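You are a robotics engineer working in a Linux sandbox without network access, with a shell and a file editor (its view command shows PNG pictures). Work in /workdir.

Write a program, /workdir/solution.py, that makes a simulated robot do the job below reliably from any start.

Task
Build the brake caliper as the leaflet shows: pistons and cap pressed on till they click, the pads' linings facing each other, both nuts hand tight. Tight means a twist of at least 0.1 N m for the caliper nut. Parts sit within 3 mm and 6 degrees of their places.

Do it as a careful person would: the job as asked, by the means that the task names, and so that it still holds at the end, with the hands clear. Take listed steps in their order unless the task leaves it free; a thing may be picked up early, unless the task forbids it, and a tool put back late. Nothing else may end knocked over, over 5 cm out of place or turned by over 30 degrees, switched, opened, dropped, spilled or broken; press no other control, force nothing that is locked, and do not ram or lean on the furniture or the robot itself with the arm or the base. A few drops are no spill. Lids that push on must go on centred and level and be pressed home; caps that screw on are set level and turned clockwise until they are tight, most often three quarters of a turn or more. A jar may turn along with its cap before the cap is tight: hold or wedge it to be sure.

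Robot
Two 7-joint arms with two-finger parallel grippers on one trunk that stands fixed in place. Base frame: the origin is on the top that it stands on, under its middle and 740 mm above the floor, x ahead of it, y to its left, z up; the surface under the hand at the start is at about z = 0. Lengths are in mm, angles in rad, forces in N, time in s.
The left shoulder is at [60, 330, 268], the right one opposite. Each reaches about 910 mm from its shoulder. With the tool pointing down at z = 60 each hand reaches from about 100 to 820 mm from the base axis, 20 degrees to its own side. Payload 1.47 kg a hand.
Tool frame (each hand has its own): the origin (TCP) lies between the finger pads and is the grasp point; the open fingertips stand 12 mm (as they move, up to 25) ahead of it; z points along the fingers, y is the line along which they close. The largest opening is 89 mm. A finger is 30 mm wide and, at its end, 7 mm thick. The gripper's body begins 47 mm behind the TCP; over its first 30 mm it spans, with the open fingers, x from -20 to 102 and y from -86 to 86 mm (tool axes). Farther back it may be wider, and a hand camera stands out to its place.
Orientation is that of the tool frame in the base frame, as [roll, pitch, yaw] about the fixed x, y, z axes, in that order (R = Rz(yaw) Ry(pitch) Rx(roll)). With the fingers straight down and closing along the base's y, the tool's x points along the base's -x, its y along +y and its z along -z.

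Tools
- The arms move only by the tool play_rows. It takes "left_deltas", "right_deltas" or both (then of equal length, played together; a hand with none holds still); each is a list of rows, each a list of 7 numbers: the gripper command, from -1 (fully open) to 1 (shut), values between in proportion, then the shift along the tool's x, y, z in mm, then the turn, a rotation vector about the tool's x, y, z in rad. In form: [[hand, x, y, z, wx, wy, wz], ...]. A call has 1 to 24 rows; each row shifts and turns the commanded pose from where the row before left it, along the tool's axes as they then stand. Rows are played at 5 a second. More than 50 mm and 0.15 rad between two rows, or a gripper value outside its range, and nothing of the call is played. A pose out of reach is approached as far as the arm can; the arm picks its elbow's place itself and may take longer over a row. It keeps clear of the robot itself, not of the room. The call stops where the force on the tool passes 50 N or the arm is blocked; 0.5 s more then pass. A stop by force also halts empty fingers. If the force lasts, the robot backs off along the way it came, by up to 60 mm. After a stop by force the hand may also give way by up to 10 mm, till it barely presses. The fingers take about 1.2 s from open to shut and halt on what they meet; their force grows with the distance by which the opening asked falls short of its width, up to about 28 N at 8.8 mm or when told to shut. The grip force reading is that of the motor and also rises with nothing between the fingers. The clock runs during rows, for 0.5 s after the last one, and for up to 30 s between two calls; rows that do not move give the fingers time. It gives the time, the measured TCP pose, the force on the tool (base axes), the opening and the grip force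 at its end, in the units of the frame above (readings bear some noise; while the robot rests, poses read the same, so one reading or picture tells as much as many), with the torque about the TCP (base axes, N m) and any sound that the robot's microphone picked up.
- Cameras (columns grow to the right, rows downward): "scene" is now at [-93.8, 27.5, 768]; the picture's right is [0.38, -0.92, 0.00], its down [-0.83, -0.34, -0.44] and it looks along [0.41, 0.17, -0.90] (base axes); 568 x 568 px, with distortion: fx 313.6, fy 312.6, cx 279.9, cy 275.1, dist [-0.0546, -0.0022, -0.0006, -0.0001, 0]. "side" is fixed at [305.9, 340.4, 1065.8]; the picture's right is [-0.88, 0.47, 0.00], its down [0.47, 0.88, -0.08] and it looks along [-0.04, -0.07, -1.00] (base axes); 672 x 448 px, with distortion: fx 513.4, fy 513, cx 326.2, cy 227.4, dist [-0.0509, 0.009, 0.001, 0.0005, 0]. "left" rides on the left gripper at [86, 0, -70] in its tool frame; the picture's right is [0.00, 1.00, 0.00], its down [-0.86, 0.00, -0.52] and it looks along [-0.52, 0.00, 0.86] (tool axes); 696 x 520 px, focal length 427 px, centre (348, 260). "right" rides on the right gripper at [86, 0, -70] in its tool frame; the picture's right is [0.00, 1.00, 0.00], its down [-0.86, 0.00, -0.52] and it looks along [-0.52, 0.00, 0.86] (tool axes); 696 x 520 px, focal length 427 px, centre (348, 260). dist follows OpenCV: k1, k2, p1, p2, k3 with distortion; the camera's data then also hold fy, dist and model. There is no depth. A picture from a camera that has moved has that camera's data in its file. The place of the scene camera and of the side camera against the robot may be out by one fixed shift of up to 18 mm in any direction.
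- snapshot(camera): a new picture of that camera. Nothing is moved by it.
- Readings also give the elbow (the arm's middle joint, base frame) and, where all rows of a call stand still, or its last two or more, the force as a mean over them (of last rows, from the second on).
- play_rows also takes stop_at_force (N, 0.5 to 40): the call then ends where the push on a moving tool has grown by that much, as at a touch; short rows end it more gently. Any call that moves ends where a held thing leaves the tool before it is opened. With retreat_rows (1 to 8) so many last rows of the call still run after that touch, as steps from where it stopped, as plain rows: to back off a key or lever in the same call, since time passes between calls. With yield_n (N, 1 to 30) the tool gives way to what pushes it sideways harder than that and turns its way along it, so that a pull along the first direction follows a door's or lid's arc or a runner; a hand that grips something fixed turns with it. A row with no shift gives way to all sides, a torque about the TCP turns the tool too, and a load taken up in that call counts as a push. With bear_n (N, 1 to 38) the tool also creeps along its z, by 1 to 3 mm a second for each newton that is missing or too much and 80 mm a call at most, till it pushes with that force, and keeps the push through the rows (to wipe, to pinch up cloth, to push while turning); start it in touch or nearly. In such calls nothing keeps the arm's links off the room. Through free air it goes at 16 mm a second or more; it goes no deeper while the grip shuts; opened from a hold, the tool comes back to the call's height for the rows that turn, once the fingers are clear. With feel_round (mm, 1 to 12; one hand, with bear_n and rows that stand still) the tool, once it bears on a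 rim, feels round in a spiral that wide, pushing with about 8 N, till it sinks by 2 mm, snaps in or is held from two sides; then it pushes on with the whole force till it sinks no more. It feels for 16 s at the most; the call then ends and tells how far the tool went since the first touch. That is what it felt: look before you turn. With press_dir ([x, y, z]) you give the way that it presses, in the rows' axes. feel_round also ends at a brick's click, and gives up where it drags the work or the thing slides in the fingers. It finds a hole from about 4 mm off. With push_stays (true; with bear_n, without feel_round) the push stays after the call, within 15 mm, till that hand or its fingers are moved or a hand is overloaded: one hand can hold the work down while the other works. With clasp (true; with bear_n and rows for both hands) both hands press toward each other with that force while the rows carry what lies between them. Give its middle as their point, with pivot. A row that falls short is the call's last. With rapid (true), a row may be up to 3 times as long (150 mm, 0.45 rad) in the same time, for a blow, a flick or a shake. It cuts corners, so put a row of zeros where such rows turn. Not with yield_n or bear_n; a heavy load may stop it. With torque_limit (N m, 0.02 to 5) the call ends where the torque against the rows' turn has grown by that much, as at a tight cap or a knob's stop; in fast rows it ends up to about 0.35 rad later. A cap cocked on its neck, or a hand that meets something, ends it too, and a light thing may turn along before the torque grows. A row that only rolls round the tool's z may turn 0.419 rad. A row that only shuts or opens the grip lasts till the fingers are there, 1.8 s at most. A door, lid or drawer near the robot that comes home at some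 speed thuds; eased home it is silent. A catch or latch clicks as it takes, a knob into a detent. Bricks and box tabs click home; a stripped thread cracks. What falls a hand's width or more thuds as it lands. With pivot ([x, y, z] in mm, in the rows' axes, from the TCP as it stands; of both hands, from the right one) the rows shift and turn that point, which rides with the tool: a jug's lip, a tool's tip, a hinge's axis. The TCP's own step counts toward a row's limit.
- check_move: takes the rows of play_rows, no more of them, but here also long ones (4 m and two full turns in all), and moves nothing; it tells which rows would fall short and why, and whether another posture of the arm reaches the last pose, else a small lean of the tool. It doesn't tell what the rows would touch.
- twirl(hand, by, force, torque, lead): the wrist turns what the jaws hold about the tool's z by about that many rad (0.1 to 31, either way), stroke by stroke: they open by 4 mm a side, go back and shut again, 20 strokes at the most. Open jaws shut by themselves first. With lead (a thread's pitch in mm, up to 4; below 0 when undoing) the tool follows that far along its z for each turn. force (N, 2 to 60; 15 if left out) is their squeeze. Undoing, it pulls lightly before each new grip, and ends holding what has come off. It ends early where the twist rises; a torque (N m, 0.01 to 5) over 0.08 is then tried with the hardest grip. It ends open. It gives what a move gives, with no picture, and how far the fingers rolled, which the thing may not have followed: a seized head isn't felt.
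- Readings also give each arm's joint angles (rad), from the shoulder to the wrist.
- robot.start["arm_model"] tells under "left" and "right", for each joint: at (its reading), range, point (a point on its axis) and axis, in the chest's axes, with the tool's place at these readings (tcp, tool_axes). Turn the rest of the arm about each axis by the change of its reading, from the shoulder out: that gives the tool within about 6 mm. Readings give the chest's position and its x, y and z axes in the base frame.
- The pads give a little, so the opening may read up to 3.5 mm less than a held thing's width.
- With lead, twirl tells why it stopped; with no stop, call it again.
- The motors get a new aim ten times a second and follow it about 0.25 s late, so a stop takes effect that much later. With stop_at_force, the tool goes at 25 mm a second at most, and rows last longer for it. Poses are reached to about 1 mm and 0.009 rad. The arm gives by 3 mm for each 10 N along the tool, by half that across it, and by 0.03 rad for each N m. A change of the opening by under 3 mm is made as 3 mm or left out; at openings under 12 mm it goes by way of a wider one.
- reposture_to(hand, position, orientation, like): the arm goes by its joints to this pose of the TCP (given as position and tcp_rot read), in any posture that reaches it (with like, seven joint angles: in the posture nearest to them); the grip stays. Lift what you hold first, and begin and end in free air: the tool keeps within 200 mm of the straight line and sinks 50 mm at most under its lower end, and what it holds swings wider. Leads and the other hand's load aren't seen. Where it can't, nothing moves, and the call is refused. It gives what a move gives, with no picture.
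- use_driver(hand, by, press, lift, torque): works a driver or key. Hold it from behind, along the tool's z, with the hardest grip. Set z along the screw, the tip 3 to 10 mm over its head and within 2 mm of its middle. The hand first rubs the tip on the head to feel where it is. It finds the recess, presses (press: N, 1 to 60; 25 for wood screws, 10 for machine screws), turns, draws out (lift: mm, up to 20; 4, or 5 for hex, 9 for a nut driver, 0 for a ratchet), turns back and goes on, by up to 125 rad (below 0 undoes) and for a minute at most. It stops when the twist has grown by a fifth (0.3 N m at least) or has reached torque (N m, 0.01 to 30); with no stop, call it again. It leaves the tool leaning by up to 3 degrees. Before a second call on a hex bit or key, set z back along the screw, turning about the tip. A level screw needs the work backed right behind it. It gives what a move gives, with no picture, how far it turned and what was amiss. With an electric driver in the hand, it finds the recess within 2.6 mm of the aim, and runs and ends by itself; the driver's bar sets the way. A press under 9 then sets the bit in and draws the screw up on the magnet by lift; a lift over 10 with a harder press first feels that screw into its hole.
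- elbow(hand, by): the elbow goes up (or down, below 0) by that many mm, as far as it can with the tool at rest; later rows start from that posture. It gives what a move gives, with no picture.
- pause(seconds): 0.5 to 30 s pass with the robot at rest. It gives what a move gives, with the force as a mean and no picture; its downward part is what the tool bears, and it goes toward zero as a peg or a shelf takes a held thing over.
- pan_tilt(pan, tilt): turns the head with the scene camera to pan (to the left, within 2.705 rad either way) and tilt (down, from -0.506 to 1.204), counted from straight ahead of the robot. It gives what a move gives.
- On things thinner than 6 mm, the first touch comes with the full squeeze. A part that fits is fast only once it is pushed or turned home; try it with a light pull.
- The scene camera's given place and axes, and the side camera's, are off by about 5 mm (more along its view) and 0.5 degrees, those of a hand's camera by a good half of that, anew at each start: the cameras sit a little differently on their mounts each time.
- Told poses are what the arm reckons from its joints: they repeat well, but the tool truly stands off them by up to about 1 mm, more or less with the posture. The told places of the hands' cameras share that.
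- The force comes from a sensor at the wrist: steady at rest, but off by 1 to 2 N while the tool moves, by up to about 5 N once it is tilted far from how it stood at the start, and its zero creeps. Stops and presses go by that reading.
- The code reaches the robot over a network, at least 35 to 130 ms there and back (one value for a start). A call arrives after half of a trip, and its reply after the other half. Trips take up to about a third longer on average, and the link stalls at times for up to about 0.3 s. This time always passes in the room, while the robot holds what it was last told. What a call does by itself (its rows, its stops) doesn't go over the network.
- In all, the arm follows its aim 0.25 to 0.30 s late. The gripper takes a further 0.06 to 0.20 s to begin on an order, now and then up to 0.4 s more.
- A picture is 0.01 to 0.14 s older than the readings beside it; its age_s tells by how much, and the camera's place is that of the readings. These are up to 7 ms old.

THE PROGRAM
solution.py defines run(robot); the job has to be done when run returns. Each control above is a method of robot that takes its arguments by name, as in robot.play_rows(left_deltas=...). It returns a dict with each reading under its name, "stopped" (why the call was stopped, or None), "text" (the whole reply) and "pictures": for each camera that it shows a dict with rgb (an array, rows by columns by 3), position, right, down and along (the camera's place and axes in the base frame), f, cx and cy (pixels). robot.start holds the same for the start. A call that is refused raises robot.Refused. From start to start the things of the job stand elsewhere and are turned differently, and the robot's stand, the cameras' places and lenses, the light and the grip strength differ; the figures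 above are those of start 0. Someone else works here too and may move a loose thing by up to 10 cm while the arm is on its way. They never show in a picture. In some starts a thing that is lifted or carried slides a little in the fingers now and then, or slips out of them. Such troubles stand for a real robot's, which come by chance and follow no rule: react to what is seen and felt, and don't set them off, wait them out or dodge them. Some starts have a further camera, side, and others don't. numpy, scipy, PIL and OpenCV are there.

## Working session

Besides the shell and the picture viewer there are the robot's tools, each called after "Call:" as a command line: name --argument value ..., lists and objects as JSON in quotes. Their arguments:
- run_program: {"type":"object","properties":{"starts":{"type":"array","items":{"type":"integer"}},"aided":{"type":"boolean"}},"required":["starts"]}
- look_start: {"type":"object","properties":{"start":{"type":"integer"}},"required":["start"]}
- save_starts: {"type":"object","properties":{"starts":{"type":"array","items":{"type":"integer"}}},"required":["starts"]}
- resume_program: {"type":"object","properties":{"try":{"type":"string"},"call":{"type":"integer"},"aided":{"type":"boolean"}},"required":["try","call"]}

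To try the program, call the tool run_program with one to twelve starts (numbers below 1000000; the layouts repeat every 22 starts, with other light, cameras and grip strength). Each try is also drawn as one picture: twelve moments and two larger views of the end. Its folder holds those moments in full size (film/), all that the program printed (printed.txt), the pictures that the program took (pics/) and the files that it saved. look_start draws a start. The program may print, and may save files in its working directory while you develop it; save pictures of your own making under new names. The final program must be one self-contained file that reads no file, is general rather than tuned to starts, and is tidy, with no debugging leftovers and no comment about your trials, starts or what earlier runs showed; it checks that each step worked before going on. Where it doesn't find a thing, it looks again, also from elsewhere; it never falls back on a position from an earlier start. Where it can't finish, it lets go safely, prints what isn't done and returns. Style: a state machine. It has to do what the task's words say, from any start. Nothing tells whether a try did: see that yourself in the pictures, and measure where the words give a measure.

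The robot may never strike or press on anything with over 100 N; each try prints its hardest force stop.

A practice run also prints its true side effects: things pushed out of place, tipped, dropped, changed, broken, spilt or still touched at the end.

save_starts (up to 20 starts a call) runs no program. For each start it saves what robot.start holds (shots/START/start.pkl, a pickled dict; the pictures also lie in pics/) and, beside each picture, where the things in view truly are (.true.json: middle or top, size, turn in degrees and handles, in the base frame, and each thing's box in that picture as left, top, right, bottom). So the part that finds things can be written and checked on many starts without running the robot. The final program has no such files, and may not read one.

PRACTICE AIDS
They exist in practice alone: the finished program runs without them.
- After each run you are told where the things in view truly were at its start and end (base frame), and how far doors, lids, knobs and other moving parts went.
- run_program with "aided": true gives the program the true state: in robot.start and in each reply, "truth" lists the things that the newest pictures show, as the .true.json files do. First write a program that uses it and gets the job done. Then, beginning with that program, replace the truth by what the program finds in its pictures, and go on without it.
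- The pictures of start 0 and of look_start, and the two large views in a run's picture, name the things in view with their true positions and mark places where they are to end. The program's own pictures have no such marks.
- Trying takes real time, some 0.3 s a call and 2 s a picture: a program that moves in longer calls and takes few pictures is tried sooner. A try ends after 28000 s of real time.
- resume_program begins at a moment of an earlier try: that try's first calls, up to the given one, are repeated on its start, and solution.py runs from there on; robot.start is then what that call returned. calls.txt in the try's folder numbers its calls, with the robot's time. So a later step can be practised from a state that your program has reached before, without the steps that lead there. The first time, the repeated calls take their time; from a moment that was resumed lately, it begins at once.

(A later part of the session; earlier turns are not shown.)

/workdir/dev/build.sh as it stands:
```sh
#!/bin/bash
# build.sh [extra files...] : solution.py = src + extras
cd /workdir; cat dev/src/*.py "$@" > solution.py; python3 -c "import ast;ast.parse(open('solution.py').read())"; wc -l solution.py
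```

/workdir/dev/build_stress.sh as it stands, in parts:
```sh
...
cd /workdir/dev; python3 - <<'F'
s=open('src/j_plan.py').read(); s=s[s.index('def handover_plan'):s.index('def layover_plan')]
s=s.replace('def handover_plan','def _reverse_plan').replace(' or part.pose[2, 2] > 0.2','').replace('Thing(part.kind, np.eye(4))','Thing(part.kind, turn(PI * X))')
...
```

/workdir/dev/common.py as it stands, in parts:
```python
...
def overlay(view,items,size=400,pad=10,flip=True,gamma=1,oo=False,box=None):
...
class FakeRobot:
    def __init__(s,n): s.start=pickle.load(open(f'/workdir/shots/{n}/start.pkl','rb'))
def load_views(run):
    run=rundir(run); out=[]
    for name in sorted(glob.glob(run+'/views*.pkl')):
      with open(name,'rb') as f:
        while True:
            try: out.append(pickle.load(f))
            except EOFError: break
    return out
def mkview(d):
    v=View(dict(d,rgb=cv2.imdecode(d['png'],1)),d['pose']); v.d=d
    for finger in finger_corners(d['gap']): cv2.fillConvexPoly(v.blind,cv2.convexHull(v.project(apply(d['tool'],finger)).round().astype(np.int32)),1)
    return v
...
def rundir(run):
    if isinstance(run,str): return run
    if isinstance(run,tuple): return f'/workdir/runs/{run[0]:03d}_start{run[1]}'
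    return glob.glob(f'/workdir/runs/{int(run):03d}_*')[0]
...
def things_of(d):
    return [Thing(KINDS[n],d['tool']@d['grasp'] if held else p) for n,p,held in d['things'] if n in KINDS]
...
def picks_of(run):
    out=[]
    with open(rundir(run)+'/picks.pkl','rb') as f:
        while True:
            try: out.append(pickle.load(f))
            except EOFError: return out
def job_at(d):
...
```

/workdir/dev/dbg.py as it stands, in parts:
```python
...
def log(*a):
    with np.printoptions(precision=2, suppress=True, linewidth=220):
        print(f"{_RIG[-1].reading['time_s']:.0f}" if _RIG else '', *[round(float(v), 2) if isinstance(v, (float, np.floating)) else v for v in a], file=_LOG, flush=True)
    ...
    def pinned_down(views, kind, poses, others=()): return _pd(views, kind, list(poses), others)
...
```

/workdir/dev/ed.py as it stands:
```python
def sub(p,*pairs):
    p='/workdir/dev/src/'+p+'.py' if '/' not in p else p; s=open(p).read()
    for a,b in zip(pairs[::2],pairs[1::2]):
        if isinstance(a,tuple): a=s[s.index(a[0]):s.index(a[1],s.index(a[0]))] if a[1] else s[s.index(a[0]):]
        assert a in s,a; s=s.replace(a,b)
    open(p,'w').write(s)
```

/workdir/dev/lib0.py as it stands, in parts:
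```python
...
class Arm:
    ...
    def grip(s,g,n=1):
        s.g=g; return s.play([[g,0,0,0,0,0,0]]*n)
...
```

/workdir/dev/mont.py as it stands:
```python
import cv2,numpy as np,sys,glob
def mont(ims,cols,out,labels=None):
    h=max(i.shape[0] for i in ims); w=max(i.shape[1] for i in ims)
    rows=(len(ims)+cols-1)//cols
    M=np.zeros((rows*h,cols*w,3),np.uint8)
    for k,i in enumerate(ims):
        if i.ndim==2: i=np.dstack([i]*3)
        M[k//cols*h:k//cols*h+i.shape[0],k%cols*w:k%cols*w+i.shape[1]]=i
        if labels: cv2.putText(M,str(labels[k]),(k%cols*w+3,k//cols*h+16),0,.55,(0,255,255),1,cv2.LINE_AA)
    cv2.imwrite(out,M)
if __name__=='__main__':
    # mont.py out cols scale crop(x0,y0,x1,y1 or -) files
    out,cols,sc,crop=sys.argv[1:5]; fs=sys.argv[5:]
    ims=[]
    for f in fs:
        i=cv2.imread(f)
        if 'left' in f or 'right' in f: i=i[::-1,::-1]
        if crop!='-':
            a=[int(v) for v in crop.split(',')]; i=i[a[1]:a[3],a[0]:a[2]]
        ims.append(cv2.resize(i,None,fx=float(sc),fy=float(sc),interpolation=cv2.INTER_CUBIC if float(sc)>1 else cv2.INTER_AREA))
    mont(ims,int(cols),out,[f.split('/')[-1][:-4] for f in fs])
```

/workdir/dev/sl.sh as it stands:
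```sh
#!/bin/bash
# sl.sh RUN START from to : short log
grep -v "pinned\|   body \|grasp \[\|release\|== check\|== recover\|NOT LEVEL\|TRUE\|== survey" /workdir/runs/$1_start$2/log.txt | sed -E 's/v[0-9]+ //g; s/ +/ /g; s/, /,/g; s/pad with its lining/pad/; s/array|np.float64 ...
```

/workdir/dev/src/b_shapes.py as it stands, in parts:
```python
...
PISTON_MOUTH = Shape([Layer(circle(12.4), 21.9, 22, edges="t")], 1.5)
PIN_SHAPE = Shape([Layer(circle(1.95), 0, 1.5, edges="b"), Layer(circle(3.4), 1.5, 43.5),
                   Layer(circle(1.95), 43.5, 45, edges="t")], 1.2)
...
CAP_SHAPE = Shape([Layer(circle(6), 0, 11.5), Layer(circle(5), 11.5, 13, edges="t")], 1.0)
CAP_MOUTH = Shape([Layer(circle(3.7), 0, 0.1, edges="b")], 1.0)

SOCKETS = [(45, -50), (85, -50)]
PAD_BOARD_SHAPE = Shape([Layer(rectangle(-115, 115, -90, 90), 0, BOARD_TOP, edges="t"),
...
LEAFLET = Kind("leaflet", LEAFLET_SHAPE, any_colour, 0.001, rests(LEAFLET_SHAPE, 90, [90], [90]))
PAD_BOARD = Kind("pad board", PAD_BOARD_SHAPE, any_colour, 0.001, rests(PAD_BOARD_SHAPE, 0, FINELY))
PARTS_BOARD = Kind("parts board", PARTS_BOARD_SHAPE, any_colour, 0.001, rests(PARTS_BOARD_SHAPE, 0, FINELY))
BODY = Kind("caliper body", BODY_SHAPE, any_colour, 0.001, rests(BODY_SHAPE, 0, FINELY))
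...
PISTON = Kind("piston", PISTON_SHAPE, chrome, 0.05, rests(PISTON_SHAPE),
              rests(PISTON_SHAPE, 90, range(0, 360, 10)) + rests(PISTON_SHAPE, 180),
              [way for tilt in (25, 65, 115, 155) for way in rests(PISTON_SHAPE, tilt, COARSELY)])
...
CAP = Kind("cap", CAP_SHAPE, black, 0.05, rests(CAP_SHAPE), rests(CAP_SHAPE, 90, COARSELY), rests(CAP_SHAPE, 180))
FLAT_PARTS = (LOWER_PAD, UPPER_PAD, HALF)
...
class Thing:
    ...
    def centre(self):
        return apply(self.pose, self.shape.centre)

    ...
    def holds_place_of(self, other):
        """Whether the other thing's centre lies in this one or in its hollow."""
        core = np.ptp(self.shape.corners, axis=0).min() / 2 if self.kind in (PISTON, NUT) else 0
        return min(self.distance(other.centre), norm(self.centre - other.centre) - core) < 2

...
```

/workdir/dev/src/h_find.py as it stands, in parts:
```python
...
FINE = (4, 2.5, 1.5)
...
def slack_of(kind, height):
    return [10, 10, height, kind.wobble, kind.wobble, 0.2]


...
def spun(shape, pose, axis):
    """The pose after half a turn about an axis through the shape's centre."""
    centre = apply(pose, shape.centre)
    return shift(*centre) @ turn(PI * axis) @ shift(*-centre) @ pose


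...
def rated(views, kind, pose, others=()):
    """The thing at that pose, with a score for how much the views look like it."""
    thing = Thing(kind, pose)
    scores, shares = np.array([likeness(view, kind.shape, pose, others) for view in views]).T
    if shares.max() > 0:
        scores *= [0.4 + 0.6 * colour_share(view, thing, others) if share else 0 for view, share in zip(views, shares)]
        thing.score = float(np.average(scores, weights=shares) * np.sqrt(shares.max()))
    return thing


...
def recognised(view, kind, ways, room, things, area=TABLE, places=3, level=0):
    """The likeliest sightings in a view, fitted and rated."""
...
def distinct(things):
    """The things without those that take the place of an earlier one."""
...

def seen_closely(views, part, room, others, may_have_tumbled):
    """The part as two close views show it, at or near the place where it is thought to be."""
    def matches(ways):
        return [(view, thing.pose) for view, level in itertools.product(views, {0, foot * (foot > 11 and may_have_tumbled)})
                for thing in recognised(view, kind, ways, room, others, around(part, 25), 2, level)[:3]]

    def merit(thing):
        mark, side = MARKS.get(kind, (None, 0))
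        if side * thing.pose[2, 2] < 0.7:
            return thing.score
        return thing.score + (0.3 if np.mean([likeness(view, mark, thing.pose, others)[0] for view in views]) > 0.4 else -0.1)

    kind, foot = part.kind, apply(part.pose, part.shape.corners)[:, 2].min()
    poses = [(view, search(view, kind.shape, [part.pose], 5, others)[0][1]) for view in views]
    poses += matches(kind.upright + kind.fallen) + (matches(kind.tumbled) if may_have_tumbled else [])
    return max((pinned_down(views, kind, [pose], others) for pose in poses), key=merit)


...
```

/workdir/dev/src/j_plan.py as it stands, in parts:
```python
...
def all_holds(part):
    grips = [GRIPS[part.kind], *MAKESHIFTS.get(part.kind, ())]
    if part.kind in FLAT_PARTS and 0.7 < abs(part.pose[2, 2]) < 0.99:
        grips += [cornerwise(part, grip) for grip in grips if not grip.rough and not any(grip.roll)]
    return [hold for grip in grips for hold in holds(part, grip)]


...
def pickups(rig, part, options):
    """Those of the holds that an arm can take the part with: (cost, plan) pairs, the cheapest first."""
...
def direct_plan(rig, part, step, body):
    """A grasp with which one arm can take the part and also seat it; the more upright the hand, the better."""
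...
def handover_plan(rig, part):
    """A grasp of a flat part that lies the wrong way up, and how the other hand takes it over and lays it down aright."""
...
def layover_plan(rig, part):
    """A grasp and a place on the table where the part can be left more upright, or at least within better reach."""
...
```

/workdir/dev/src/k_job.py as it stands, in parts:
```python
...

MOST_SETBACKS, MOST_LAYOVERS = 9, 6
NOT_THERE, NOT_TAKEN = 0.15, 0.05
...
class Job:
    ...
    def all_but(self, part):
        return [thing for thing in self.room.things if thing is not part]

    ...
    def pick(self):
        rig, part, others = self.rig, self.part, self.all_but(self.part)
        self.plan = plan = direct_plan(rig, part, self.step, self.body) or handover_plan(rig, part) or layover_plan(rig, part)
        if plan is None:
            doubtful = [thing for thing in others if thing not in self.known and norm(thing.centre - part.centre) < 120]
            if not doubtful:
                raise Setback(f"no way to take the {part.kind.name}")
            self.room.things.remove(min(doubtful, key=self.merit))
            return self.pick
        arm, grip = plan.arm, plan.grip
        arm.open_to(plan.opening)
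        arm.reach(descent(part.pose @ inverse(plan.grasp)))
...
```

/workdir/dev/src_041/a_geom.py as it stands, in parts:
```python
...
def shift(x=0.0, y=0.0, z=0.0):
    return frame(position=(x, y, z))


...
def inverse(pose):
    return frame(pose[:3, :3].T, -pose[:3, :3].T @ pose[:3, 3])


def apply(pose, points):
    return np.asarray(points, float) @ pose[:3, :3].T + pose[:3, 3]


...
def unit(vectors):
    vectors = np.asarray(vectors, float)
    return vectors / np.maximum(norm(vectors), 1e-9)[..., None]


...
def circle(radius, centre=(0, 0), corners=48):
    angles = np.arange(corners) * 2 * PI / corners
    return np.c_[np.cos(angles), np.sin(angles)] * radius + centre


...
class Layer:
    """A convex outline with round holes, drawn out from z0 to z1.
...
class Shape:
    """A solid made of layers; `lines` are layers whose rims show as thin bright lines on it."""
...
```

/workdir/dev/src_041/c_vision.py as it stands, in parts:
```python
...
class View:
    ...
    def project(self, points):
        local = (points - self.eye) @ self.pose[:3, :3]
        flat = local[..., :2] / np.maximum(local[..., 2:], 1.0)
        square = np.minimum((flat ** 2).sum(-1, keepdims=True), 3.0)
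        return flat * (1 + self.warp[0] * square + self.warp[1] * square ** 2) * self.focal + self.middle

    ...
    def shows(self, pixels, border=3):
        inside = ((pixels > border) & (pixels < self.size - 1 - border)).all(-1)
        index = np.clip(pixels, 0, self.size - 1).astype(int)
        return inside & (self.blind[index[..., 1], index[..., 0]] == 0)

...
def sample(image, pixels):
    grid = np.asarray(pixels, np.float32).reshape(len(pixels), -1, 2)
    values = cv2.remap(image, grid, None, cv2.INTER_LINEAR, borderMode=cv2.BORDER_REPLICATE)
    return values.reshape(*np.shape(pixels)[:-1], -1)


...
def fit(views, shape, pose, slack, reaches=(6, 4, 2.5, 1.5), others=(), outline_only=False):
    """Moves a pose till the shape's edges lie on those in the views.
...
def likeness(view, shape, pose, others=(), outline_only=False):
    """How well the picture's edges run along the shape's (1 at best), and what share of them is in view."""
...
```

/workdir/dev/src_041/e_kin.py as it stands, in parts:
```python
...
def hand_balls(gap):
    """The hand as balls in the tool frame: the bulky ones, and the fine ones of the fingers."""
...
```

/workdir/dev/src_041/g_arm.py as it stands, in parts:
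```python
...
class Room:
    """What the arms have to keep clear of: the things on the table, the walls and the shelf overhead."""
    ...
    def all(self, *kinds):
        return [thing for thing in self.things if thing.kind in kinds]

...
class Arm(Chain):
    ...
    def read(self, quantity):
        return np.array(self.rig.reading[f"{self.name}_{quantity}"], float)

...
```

View /workdir/v/a.png

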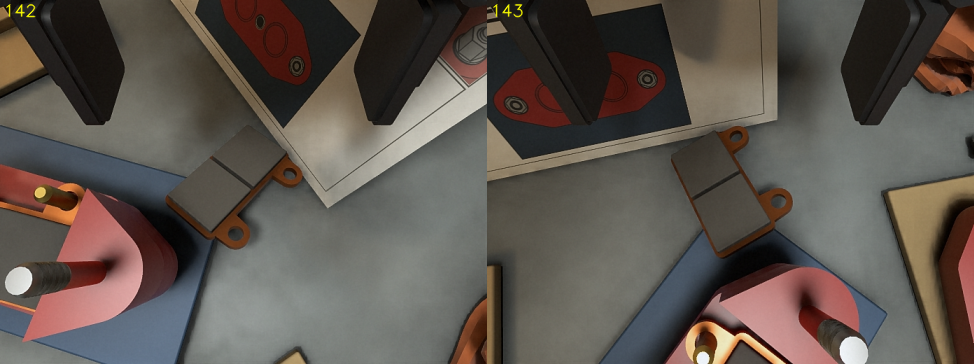

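```bash
cd /workdir/dev; python3 - <<'E'
from ed import sub
sub('g_arm','''        self.back, self.right = 635.0, -480.0
''','''        self.back, self.right = 635.0, -480.0
        self.hand_margin = HAND_MARGINS[0]
''','zip(hand_balls(gap), (6.0, 0.3))','zip(hand_balls(gap), (self.hand_margin, 0.3))','''HAND_CEILING = 580.0
''','''HAND_CEILING = 580.0
HAND_MARGINS = (6.0, 3.0)
''')
E
cat > t.py <<'E'
from common import *
import time, collections
job=job_at(picks_of((42,434))[-1]); part=job.part; rig=job.rig
job.room.things=job.known
for m in (5,4,3):
    job.room.hand_margin=m
    pk=pickups(rig,part,all_holds(part)); print(m,[(round(c),p.arm.name,p.grip.rough) for c,p in pk])
    t=time.time(); p=direct_plan(rig,part,job.step,job.body) or handover_plan(rig,part) or layover_plan(rig,part); print(p is not None,p and p.relay is not None,time.time()-t)
E
python3 t.py
```

```text
5 [(6, 'left', False), (8, 'right', False), (8, 'left', False), (8, 'left', True), (9, 'right', False), (9, 'right', True)]
True True 2.7222046852111816
4 [(4, 'left', False), (5, 'right', False), (6, 'left', False), (6, 'left', True), (7, 'right', False), (7, 'right', True)]
True True 2.7244741916656494
3 [(2, 'left', False), (2, 'left', False), (3, 'right', False), (4, 'right', False), (4, 'left', False), (4, 'left', True), (5, 'right', False), (5, 'right', True), (6, 'left', True), (7, 'right', True), (8, 'left', False), (9, 'right', False)]
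True True 2.759270191192627
```

```bash
cd /workdir/dev; cat src/a_geom.py
```

```text
import itertools
from copy import copy
from dataclasses import dataclass, field, replace

import cv2
import numpy as np
from scipy.spatial import ConvexHull
from scipy.spatial.transform import Rotation

# --------------------------------------------------------------------------- geometry

X, Y, Z = np.eye(3)
PI = np.pi


def frame(rotation=None, position=(0, 0, 0)):
    pose = np.eye(4)
    if rotation is not None:
        pose[:3, :3] = rotation
    pose[:3, 3] = position
    return pose


def shift(x=0.0, y=0.0, z=0.0):
    return frame(position=(x, y, z))


def turn(vector):
    return frame(cv2.Rodrigues(np.asarray(vector, float))[0])


def rotvec(pose):
    return Rotation.from_matrix(pose[..., :3, :3]).as_rotvec()


def roll_pitch_yaw(pose):
    yaw = heading(pose[:3, 0])
    rest = turn(-yaw * Z) @ pose
    return [float(np.arctan2(-rest[1, 2], rest[1, 1])), float(np.arctan2(-rest[2, 0], rest[0, 0])), yaw]


def inverse(pose):
    return frame(pose[:3, :3].T, -pose[:3, :3].T @ pose[:3, 3])


def apply(pose, points):
    return np.asarray(points, float) @ pose[:3, :3].T + pose[:3, 3]


def nudged(pose, step):
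    """The pose shifted by step[:3] and turned about its origin by step[3:], in its parent's axes."""
    return frame(turn(step[3:])[:3, :3] @ pose[:3, :3], pose[:3, 3] + step[:3])


def difference(pose, reference):
    """The step that nudges the reference onto the pose."""
    return np.r_[pose[:3, 3] - reference[:3, 3], rotvec(pose[:3, :3] @ reference[:3, :3].T)]


def norm(vectors):
    return np.sqrt(np.einsum("...i,...i", vectors, vectors))


def unit(vectors):
    vectors = np.asarray(vectors, float)
    return vectors / np.maximum(norm(vectors), 1e-9)[..., None]


def angle_between(a, b):
    return float(np.arctan2(norm(np.cross(a, b)), np.dot(a, b)))


def aligning(a, b):
    """The smallest turn that takes direction a to direction b."""
    axis = np.cross(a, b)
    if norm(axis) < 1e-9:
        axis = np.cross(a, X if abs(a[0]) < 0.9 else Y)
    return turn(unit(axis) * angle_between(a, b))


def heading(vector):
    return float(np.arctan2(vector[1], vector[0]))


def circle(radius, centre=(0, 0), corners=48):
    angles = np.arange(corners) * 2 * PI / corners
    return np.c_[np.cos(angles), np.sin(angles)] * radius + centre


def hull(*point_sets):
    points = np.vstack(point_sets).astype(float)
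    return points[ConvexHull(points).vertices]


def rectangle(x0, x1, y0, y1, rounding=0.0):
    corners = itertools.product((x0 + rounding, x1 - rounding), (y0 + rounding, y1 - rounding))
    return hull(*[circle(rounding, corner, 24) for corner in corners])


class Layer:
    """A convex outline with round holes, drawn out from z0 to z1.

    `edges` names what shows in a picture: t(op rim), b(ottom rim), s(ides).
    """

    CELL = 0.25
    BORDER = 12.0

    def __init__(self, outline, z0, z1, holes=(), edges="tbs"):
        self.outline, self.z0, self.z1, self.holes, self.edges = outline, z0, z1, holes, edges
        self.corners = np.vstack([np.c_[outline, np.full(len(outline), z)] for z in (z0, z1)])
        self.cell = max(self.CELL, np.ptp(outline, axis=0).max() / 600)
        self.corner = outline.min(0) - self.BORDER
        columns, rows = np.ceil((outline.max(0) + self.BORDER - self.corner) / self.cell).astype(int)
        mask = np.zeros((rows, columns), np.uint8)
        for contour, value in [(outline, 1)] + [(hole, 0) for hole in holes]:
            cv2.fillPoly(mask, [np.round((contour - self.corner) / self.cell * 16).astype(np.int32)], value, shift=4)
        outside, inside = (cv2.distanceTransform(m, cv2.DIST_L2, 5) for m in (1 - mask, mask))
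        self.map = (outside - inside) * self.cell

    def across(self, points):
        cells = (points[..., :2] - self.corner) / self.cell
        kept = np.clip(cells, 0, np.array(self.map.shape[::-1]) - 1)
        index = (kept + 0.5).astype(int)
        return self.map[index[..., 1], index[..., 0]] + norm(cells - kept) * self.cell

    def distance(self, points):
        across = self.across(points)
        along = np.maximum(self.z0 - points[..., 2], points[..., 2] - self.z1)
        return np.where((across > 0) & (along > 0), np.hypot(across, along), np.maximum(across, along))

    def edge_samples(self, spacing):
        """Rows of point, tangent and the normals of the two faces that meet there."""
        rows = []
        for contour in [self.outline] + [hole[::-1] for hole in self.holes]:
            sides = np.roll(contour, -1, 0) - contour
            tangents = np.c_[unit(sides), np.zeros(len(sides))]
            normals = np.cross(tangents, Z)
            ends = np.cumsum(norm(sides))
            count = max(16, int(ends[-1] / spacing))
            for at in (np.arange(count) + 0.5) * ends[-1] / count:
                i = np.searchsorted(ends, at)
                point = contour[i] + sides[i] - tangents[i, :2] * (ends[i] - at)
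                for letter, z, face in (("t", self.z1, Z), ("b", self.z0, -Z)):
                    if letter in self.edges:
                        rows.append([[*point, z], tangents[i], normals[i], face])
            if contour is self.outline and "s" in self.edges:
                count = int((self.z1 - self.z0) / spacing)
                for i, k in itertools.product(range(len(contour)), range(count)):
                    z = self.z0 + (k + 0.5) * (self.z1 - self.z0) / count
                    rows.append([[*contour[i], z], Z, normals[i], normals[i - 1]])
        return np.array(rows).reshape(-1, 4, 3)


class Shape:
    """A solid made of layers; `lines` are layers whose rims show as thin bright lines on it."""

    RAY_STEPS = np.array([0.8, 1.5, 2.5, 4, 6, 8.5, 11.5, 15, 19, 24, 30, 37, 45, 55, 70])

    def __init__(self, layers, spacing=2.0, lines=()):
        self.layers = layers
        corners = np.vstack([layer.corners for layer in layers])
        self.corners = corners[ConvexHull(corners).vertices]
        self.centre = (corners.min(0) + corners.max(0)) / 2
        self.radius = norm(corners - self.centre).max()
        self.cell = max(0.3, self.radius / 170)
        self.grid_corner = corners.min(0) - self.cell
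        xs, ys, zs = (np.arange(low, high + 2 * self.cell, self.cell) for low, high in zip(self.grid_corner, corners.max(0)))
        self.solid = np.zeros((len(xs), len(ys), len(zs)), bool)
        for layer in layers:
            inside = layer.across(np.dstack(np.meshgrid(xs, ys, indexing="ij"))) < -0.8 * self.cell
            self.solid[:, :, (zs > layer.z0 + 0.6 * self.cell) & (zs < layer.z1 - 0.6 * self.cell)] |= inside[..., None]
        samples = [layer.edge_samples(spacing) for layer in [*layers, *lines]]
        self.is_line = np.concatenate([np.full(len(rows), i >= len(layers)) for i, rows in enumerate(samples)])
        self.points, self.tangents, self.face_a, self.face_b = np.vstack(samples).transpose(1, 0, 2)
        self.is_crease = (self.face_a * self.face_b).sum(1) < 0.7
        beside = 0.7 * (self.face_a - self.face_b)
        protrudes = np.minimum(*(self.distance(self.points + k * beside) for k in (1, -1))) > -0.5
        self.keep(self.is_line | ~self.is_crease | protrudes)

    def keep(self, chosen):
        for name in ("points", "tangents", "face_a", "face_b", "is_line", "is_crease"):
            setattr(self, name, getattr(self, name)[chosen])

    def distance(self, points):
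        return np.min([layer.distance(points) for layer in self.layers], axis=0)

    def hides(self, points, eye):
        """Which points lie behind the solid as seen from the eye (all in its own frame)."""
        along = points[:, None] + unit(eye - points)[:, None] * self.RAY_STEPS[:, None]
        cells = np.clip((along - self.grid_corner) / self.cell + 0.5, 0, np.array(self.solid.shape) - 1).astype(int)
        return self.solid[cells[..., 0], cells[..., 1], cells[..., 2]].any(1)

    def visible(self, eye, outline_only=False):
        """Indices of the edge samples that show from the eye."""
        sight = eye - self.points
        front_a, front_b = (sight * self.face_a).sum(1) > 0, (sight * self.face_b).sum(1) > 0
        shown = front_a != front_b
        if not outline_only:
            shown |= self.is_crease & front_a
        index = np.flatnonzero(shown)
        return index[~self.hides((self.points + 0.15 * (self.face_a + self.face_b))[index], eye)]
```

```bash
cd /workdir/dev; W=120 ./sl.sh 042 412 | head -60; grep -n "inspect" /workdir/runs/042_start412/log.txt | cut -c1-80 | head -5; W=120 ./sl.sh 042 432 | tail -n 32
```

```text
108 == inspect piston cpu2 [175.0 446.7 20.0] tilt 0.0 score 0.87
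136 == pick piston cpu14 left [-16.4 -0. 33.8] lean 19.8 gap 31.9 28.2 q6 1.7 
137 DROP piston 0 3 [170.3 446.1 96.9]
234 == inspect piston cpu4 [174.8 510.1 19.4] tilt 0.0 score 0.89
251 == pick piston cpu2 left [-0. 0. 34.8] lean 0.2 gap 31.2 28.3 q6 1.7 
283 == insert piston cpu1 q6 0.98
308 == press piston cpu4 True
331 == inspect piston cpu3 [181.0 446.0 21.8] tilt 18.7 score 0.87
370 == pick piston cpu18 left [17.7 0. 35.3] lean 12.8 gap 31.9 27.9 q6 1.5 
377 DROP piston 3 4 [260.3 265.8 174.5]
476 rummage cpu 53.3 [162.0 238.0 24.0] -0.9 0.54
514 == inspect piston cpu4 [278.5 293.4 10.6] tilt 178.6 score 0.74
561 == pick piston cpu26 left [-1.8 -0. 9.6] lean 43.9 gap 31.2 28.1 q6 1.0 ('LAYOVER',([320. ,270.34,22.3]),(110.0))
579 == set_down piston cpu0
591 !! inspect ('the piston is not where it was')
697 rummage cpu 56.7 [334.1 223.0 12.2] -0.8 0.52
736 !! inspect ('the piston is not where it was')
846 rummage cpu 31.5 [307.0 485.0 17.4] 0.0 0.49
894 !! inspect ('the piston is not where it was')
985 rummage cpu 56.8 [306.4 167.1 43.8] -0.4 0.56
1029 !! inspect ('the piston is not where it was')
1132 rummage cpu 55.7 [215.1 211.9 68.6] -0.6 0.61
1171 == inspect piston cpu6 [215.4 211.4 47.8] tilt 176.1 score 0.77
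1171 !! pick ('no way to take the piston')
1292 rummage cpu 58.2 [227.7 207.4 61.2] -1.0 0.47
1333 !! inspect ('the piston is not where it was')
1438 rummage cpu 31.1 [271.2 473.5 45.2] 0.0 0.41
1484 !! inspect ('the piston is not where it was')
1584 rummage cpu 53.9 [229.2 209.2 62.5] -1.0 0.58
1620 == inspect piston cpu5 [215.9 211.2 48. ] tilt 176.7 score 0.77
1620 !! pick ('no way to take the piston')
1736 rummage cpu 52.7 [205.0 204.3 60.8] -1.0 0.51
1773 == inspect piston cpu6 [214.5 212.2 46.1] tilt 174.4 score 0.85
1773 !! pick ('no way to take the piston')
1799 == finish piston cpu0
11:108 == inspect piston cpu2 [175.06 446.73  20.06] tilt 0.0 score 0.87
34:234 == inspect piston cpu4 [174.85 510.1   19.42] tilt 0.0 score 0.89
63:331 == inspect piston cpu3 [181.06 446.08  21.87] tilt 18.71 score 0.87
191:514 == inspect piston cpu4 [278.5  293.4   10.65] tilt 178.65 score 0.74
210:591 !! inspect Setback('the piston is not where it was')
2318 == inspect nut cpu4 [ 320.6 -220.0 10.1] tilt 36.2 score 0.78
2338 == pick nut cpu3 right [11. 0. 27.4] lean 36.0 gap 13.1 28.4 q6 0.8 
2363 == insert nut cpu1 q6 0.9
2536 == screw nut cpu1 True
2557 == inspect cap cpu2 [ 412.8 -197.1 15.9] tilt 0.0 score 0.83
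2577 == pick cap cpu5 right [ 0. 0. 28.2] lean 0.0 gap 10.8 6.3 q6 0.6 
2583 DROP cap 3 4 [338.3 28.1 169.9]
2666 == inspect cap cpu3 [339.6 -0.8 6.7] tilt 96.2 score 0.72
2688 == pick cap cpu5 left [-4.7 0. 25.2] lean 44.9 gap 11.2 4.4 q6 2.0 ('LAYOVER',([280. ,15.71,3.9]),(41.0))
2706 == set_down cap cpu0
2719 == inspect cap cpu3 [280.3 12.5 5.5 ] tilt 177.5 score 0.85
2750 == pick cap cpu15 left [-7.9 0.0 16.9] lean 47.3 gap 12.1 11.2 q6 0.8 ('LAYOVER',([317.51,-55.69,21.1]),(130.0))
2765 == set_down cap cpu0
2774 == inspect cap cpu2 [320.5 -60.8 17.2] tilt 131.9 score 0.84
2802 == pick cap cpu11 left [-16.9 -0. 14.8] lean 0.0 gap 11.2 5.7 q6 0.8 ('LAYOVER',([217.01,14.82,5.5]),(67.0))
2822 == set_down cap cpu1
2850 == inspect cap cpu6 [220.9 21.8 6.2] tilt 93.4 score 0.82
2892 == pick cap cpu9 left [-5.0 0. 25.5] lean 44.9 gap 11.2 4.1 q6 1.2 ('LAYOVER',([280. ,15.96,3.7]),(38.0))
2909 == set_down cap cpu0
2923 == inspect cap cpu3 [279.8 14.8 6.2 ] tilt 178.3 score 0.85
2951 == pick cap cpu13 left [-6.4 0. 15.6 ] lean 46.7 gap 12.4 8.8 q6 0.9 ('LAYOVER',([317.51,-55.69,21.1]),(130.0))
2955 !! set_down ('the cap slipped out of the fingers')
3058 == inspect cap cpu2 [328.8 -63.0 15.4] tilt 179.3 score 0.84
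3091 == pick cap cpu16 left [-6.4 0.0 15.6] lean 45.7 gap 12.4 11.2 q6 1.5 ('LAYOVER',([280. ,15.02,12.1]),(130.0))
3107 == set_down cap cpu0
3116 == inspect cap cpu2 [278.9 27.3 5.7] tilt 178.8 score 0.92
3138 == pick cap cpu8 left [-11.0 0.0 13.7] lean 1.2 gap 12.4 11.5 q6 0.5 ('LAYOVER',([220. ,14.37,10.9]),(120.0))
3157 == set_down cap cpu0
3171 == inspect cap cpu2 [220.7 16.6 6.1] tilt 91.7 score 0.9
3218 == pick cap cpu10 right [-19. 0. 19.9] lean 0.2 gap 10.8 6.1 q6 0.6 ('LAYOVER',([320. ,-62.93,11.7 ]),(27.0))
3236 == set_down cap cpu2
3245 == finish cap cpu0
```

```bash
cd /workdir/dev; cat > t.py <<'E'
from common import *
V=load_views((42,432)); ims=[]
P=picks_of((42,432))
for T in (2666,2850,3171):
    ids=[i for i,d in enumerate(V) if d['t']<=T+.6][-2:]
    vs=[mkview(V[i]) for i in ids]
    d=min(P,key=lambda d:abs(d['t']-T)); job=job_at(d); p=job.part.pose
    q=spun(CAP_SHAPE,p,Z); q=fit(vs,CAP_SHAPE,q,slack_of(CAP,3),(4,*FINE))
    for pose in (p,q):
        print(T,round(rated(vs,CAP,pose).score,2),[(round(unit(v.eye-pose[:3,3])@-pose[:3,2],2),np.round(likeness(v,CAP_MOUTH,pose)[0],2)) for v in vs])
    for v in vs:
        c=v.project(job.part.centre); ims.append(overlay(v,[(CAP_SHAPE,shift(1000)@p)],250,gamma=.5,box=[*(c-32),*(c+32)]))
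mont(ims,6,'/workdir/v/a.png')
E
python3 t.py
```

```text
2666 0.72 [(np.float64(0.3), np.float64(0.28)), (np.float64(0.11), np.float64(0.69))]
2666 0.68 [(np.float64(-0.23), np.float64(0.6)), (np.float64(-0.05), np.float64(0.89))]
2850 0.82 [(np.float64(0.39), np.float64(0.32)), (np.float64(0.44), np.float64(0.43))]
2850 0.7 [(np.float64(-0.37), np.float64(0.59)), (np.float64(-0.41), np.float64(0.63))]
3171 0.9 [(np.float64(0.45), np.float64(0.58)), (np.float64(0.32), np.float64(0.48))]
3171 0.73 [(np.float64(-0.44), np.float64(0.07)), (np.float64(-0.32), np.float64(0.64))]
```

View /workdir/v/a.png

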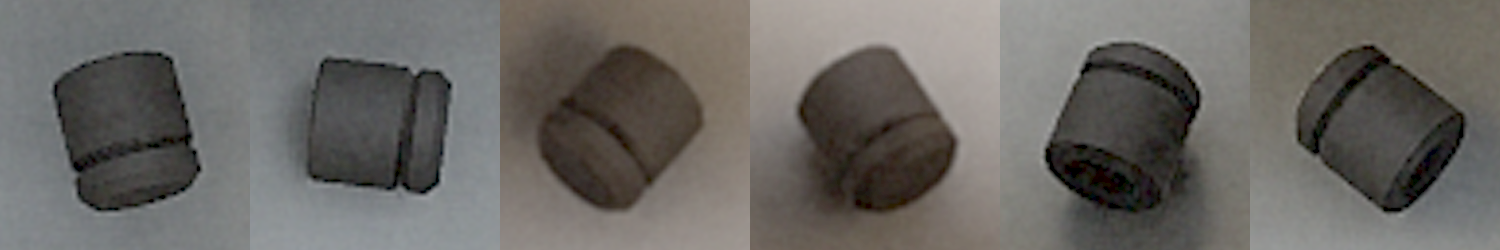

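```bash
cd /workdir/dev; python3 - <<'E'
from ed import sub
sub('a_geom','''    `edges` names what shows in a picture: t(op rim), b(ottom rim), s(ides).
''','''    `edges` names what shows in a picture: t(op rim), b(ottom rim), s(ides).
''','''    """A solid made of layers; `lines` are layers whose rims show as thin bright lines on it."""
''','''    """A solid made of layers; `lines` are layers whose rims show as thin bright lines on it.

    On a `streaked` one the round sides show edges all over, not only at the outline.
    """
''','def __init__(self, layers, spacing=2.0, lines=()):','def __init__(self, layers, spacing=2.0, lines=(), streaked=False):',
'self.is_crease = (self.face_a * self.face_b).sum(1) < 0.7','self.is_crease = ((self.face_a * self.face_b).sum(1) < 0.7) | streaked')
sub('b_shapes','''PIN_SHAPE = Shape(''','''PISTON_STREAKS = Shape([Layer(circle(16, corners=36), 4, 18, edges="s")], 3.0, streaked=True)
PIN_SHAPE = Shape(''','''CAP_MOUTH = Shape([Layer(circle(3.7), 0, 0.1, edges="b")], 1.0)
''','''CAP_MOUTH = Shape([Layer(circle(3.7), 0, 0.1, edges="b")], 1.0)
CAP_GROOVE = np.array([np.c_[circle(6), np.full(48, z)] for z in np.arange(8, 10.6, 0.5)])
''')
sub('h_find','''        thing.score = float(np.average(scores, weights=shares) * np.sqrt(shares.max()))
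''','''        if kind is PISTON and abs(pose[2, 2]) < 0.5:
            # A lying piston mirrors the table, so its outline is faint; the streaks along its side make up for that.
            scores += [0.35 * (likeness(view, PISTON_STREAKS, pose, others)[0] - 0.3) for view in views]
        thing.score = float(np.average(scores, weights=shares) * np.sqrt(shares.max()))
''','''def seen_closely(''','''def ends_told_apart(views, cap):
    """A lying cap, turned end for end if need be: a dark groove runs round it near its closed end."""
    def brightness(view, pose):
        facing = CAP_GROOVE[0, :, :2] @ unit(apply(inverse(pose), view.eye)[:2]) > 4
        return sample(view.smooth, view.project(apply(pose, CAP_GROOVE[:, facing]))).mean((1, 2)).min()

    poses = [cap.pose, spun(cap.shape, cap.pose, cap.pose[:3, 0])]
    return replace(cap, pose=min(poses, key=lambda pose: np.prod([brightness(view, pose) for view in views])))


def seen_closely(''','''    return max((pinned_down(views, kind, [pose], others) for pose in poses), key=merit)
''','''    best = max((pinned_down(views, kind, [pose], others) for pose in poses), key=merit)
    return ends_told_apart(views, best) if kind is CAP and abs(best.pose[2, 2]) < 0.5 else best
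''')
E
cat > t.py <<'E'
from common import *
import re
ims=[];lab=[]
for lg in sorted(glob.glob('/workdir/runs/0*/log.txt')):
    Ts=[float(m[0]) for m in re.findall(r'(\d+) == inspect cap cpu\d+ \[.*?\] tilt ([\d.]+)',open(lg).read()) if 60<float(m[1])<120]
    if not Ts: continue
    V=load_views(os.path.dirname(lg))
    for T in Ts:
        ids=[i for i,d in enumerate(V) if d['t']<=T+.6][-2:]
        if ids[-1]+1>=len(V): continue
        vs=[mkview(V[i]) for i in ids]
        caps=[t for t in things_of(V[ids[-1]+1]) if t.kind is CAP]
        if not caps or abs(caps[0].pose[2,2])>.5: continue
        c=ends_told_apart(vs,caps[0]); v=vs[0]; m=v.project(c.centre)
        im=overlay(v,[(CAP_SHAPE,shift(1000)@c.pose)],160,gamma=.5,box=[*(m-32),*(m+32)],flip=False)
        cv2.circle(im,tuple(((v.project(apply(c.pose,[0,0,16]))-m+32)*2.5).astype(int)),4,(0,255,0),-1); ims.append(im); lab.append(lg[14:17]+('' if c.pose is caps[0].pose else ' F'))
mont(ims,9,'/workdir/v/a.png',lab)
E
python3 t.py
```

```text
(no output)
```

View /workdir/v/a.png

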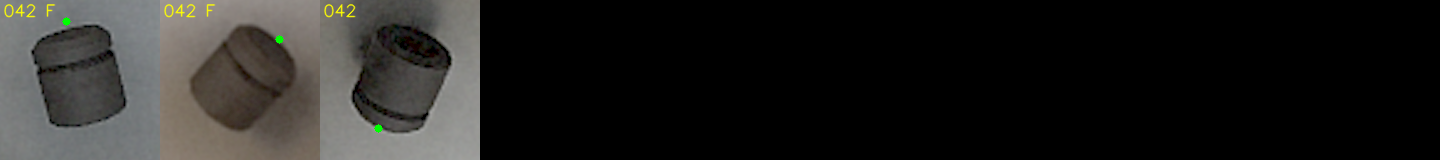

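```bash
cd /workdir/dev; python3 - <<'E'
from ed import sub
sub('h_find','''    best = max((pinned_down(views, kind, [pose], others) for pose in poses), key=merit)
''','''    found = [pinned_down(views, kind, [pose], others) for pose in poses]
    for thing, body in itertools.product(found, room.all(BODY)):
        if kind is PISTON and thing.pose[2, 2] < 0.7 and body.holds_place_of(thing):
            thing.score = 0.0  # It is only an empty bore.
    best = max(found, key=merit)
''')
sub('k_job','MOST_SETBACKS, MOST_LAYOVERS = 9, 6','MOST_SETBACKS, MOST_LAYOVERS = 9, 12',
'''        rig, part, others = self.rig, self.part, self.all_but(self.part)
        self.plan = plan = direct_plan(rig, part, self.step, self.body) or handover_plan(rig, part) or layover_plan(rig, part)
''','''        part, others = self.part, self.all_but(self.part)
        self.plan = plan = plan_for(self.rig, part, self.step, self.body)
''')
s=open('src/j_plan.py').read()
s+='''

def plan_for(rig, part, step, body):
    """The most direct way to take the part; only where room is short does the hand go closer to other things."""
    for margin in HAND_MARGINS:
        rig.room.hand_margin = margin
        plan = direct_plan(rig, part, step, body) or handover_plan(rig, part) or layover_plan(rig, part)
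        if plan:
            return plan
    return None
'''
open('src/j_plan.py','w').write(s)
E
cat > t.py <<'E'
from common import *
import re
V=load_views((42,412))
L=open(rundir((42,412))+'/log.txt').read()
for T in [int(x) for x in re.findall(r'(\d+) == survey',L) if int(x)>600]:
    ids=[i for i,d in enumerate(V) if d['t']<=T+.6][-4:]
    vs=[mkview(V[i]) for i in ids]
    room=Room(); th=[t for t in things_of(V[ids[-1]+1]) if t.kind in (BODY,PAD_BOARD,PARTS_BOARD,LEAFLET,*FLAT_PARTS)]; room.things=th
    f=distinct(sorted([t for v in vs for ways in (PISTON.upright,PISTON.fallen) for t in recognised(v,PISTON,ways,room,th,places=6)],key=lambda t:-t.score))[:4]
    print(T,[(t.centre.round().tolist(),round(float(t.pose[2,2]),1),round(t.score,2)) for t in f])
E
python3 t.py
```

```text
646 [([332.0, 221.0, 16.0], 0.0, 0.73), ([295.0, 72.0, 25.0], 0.0, 0.46), ([155.0, -100.0, 25.0], 0.0, 0.45), ([68.0, -19.0, 11.0], 1.0, 0.41)]
797 [([154.0, -99.0, 25.0], -0.0, 0.46), ([331.0, 219.0, 11.0], 1.0, 0.44), ([452.0, -165.0, 16.0], 0.0, 0.39), ([425.0, -182.0, 15.0], -0.1, 0.38)]
933 [([338.0, 221.0, 16.0], 0.0, 0.79), ([394.0, -76.0, 15.0], -0.0, 0.47), ([188.0, 330.0, 25.0], 0.0, 0.44), ([324.0, -3.0, 16.0], -0.0, 0.44)]
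1083 [([333.0, 221.0, 16.0], -0.0, 0.71), ([158.0, -99.0, 25.0], -0.0, 0.45), ([295.0, 72.0, 24.0], -0.1, 0.43), ([75.0, -26.0, 11.0], 1.0, 0.35)]
1242 [([334.0, 221.0, 11.0], -1.0, 0.5), ([155.0, -99.0, 25.0], 0.0, 0.48), ([432.0, -175.0, 16.0], -0.0, 0.35), ([174.0, 309.0, 17.0], 0.1, 0.34)]
1388 [([334.0, 221.0, 16.0], 0.0, 0.87), ([298.0, 384.0, 20.0], -1.0, 0.46), ([188.0, 325.0, 25.0], -0.0, 0.45), ([325.0, -3.0, 16.0], -0.0, 0.43)]
1532 [([333.0, 221.0, 16.0], -0.0, 0.69), ([165.0, 310.0, 17.0], 0.1, 0.42), ([299.0, 488.0, 20.0], 1.0, 0.34), ([403.0, -189.0, 11.0], -1.0, 0.32)]
1688 [([333.0, 221.0, 16.0], -0.0, 0.75), ([154.0, -100.0, 25.0], -0.0, 0.51), ([294.0, 70.0, 24.0], -0.1, 0.42), ([70.0, -23.0, 11.0], 1.0, 0.41)]
```

```bash
cd /workdir/dev; cat > t.py <<'E'
from common import *
import re
V=load_views((42,412)); ims=[]
L=open(rundir((42,412))+'/log.txt').read()
for T in [int(x) for x in re.findall(r'(\d+) (?:==|!!) inspect ',L) if int(x)>580]:
    ids=[i for i,d in enumerate(V) if d['t']<=T+.6][-2:]
    vs=[mkview(V[i]) for i in ids]
    if not all(v.shows(v.project(np.array([333.,221,16])),30) for v in vs): continue
    room=Room(); th=[t for t in things_of(V[ids[-1]]) if t.kind in (BODY,PAD_BOARD,PARTS_BOARD,LEAFLET,*FLAT_PARTS)]; room.things=th
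    part=Thing(PISTON,shift(333,221)@PISTON.upright[0])
    t=seen_closely(vs,part,room,th,True)
    print(T,t.centre.round(1),t.pose[:3,2].round(2),round(t.score,2),[round(rated([v],PISTON,t.pose,th).score,2) for v in vs])
    ims+=[overlay(v,[(t.shape,t.pose)],170,gamma=.7) for v in vs]
mont(ims,8,'/workdir/v/a.png')
E
python3 t.py
```

```text
591 [333.4 220.9  14.7] [ 0.22 -0.97 -0.  ] 0.35 [-0.05, 0.76]
736 [334.1 221.3  15.6] [ 0.22 -0.97 -0.01] 0.81 [0.9, 0.71]
1029 [334.2 221.4  14.8] [ 0.23 -0.97 -0.  ] 0.8 [0.88, 0.71]
1773 [334.4 221.9  13.9] [ 0.24 -0.97 -0.02] 0.85 [0.92, 0.78]
```

View /workdir/v/a.png

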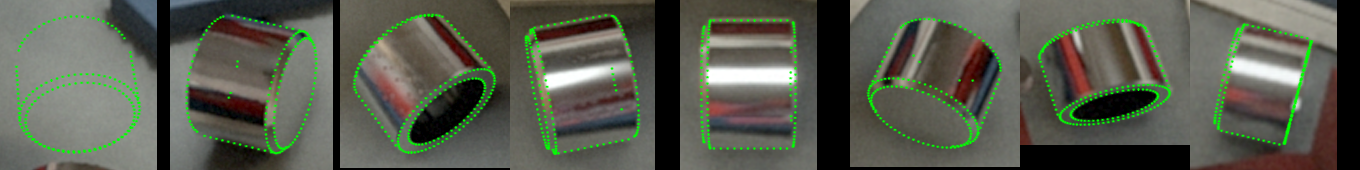

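```bash
cd /workdir/dev; timeout 560 python3 mock.py 3 2>&1 | tail -n 5 | cut -c1-200; ./build.sh /workdir/dev/dbg.py /workdir/dev/exp_stress2.py
```

```text
3 69s calls 448 L20 R0 R10 R10 R0 R0 R7 R0 L0 R30 | The caliper is built. x1
2225 solution.py
```

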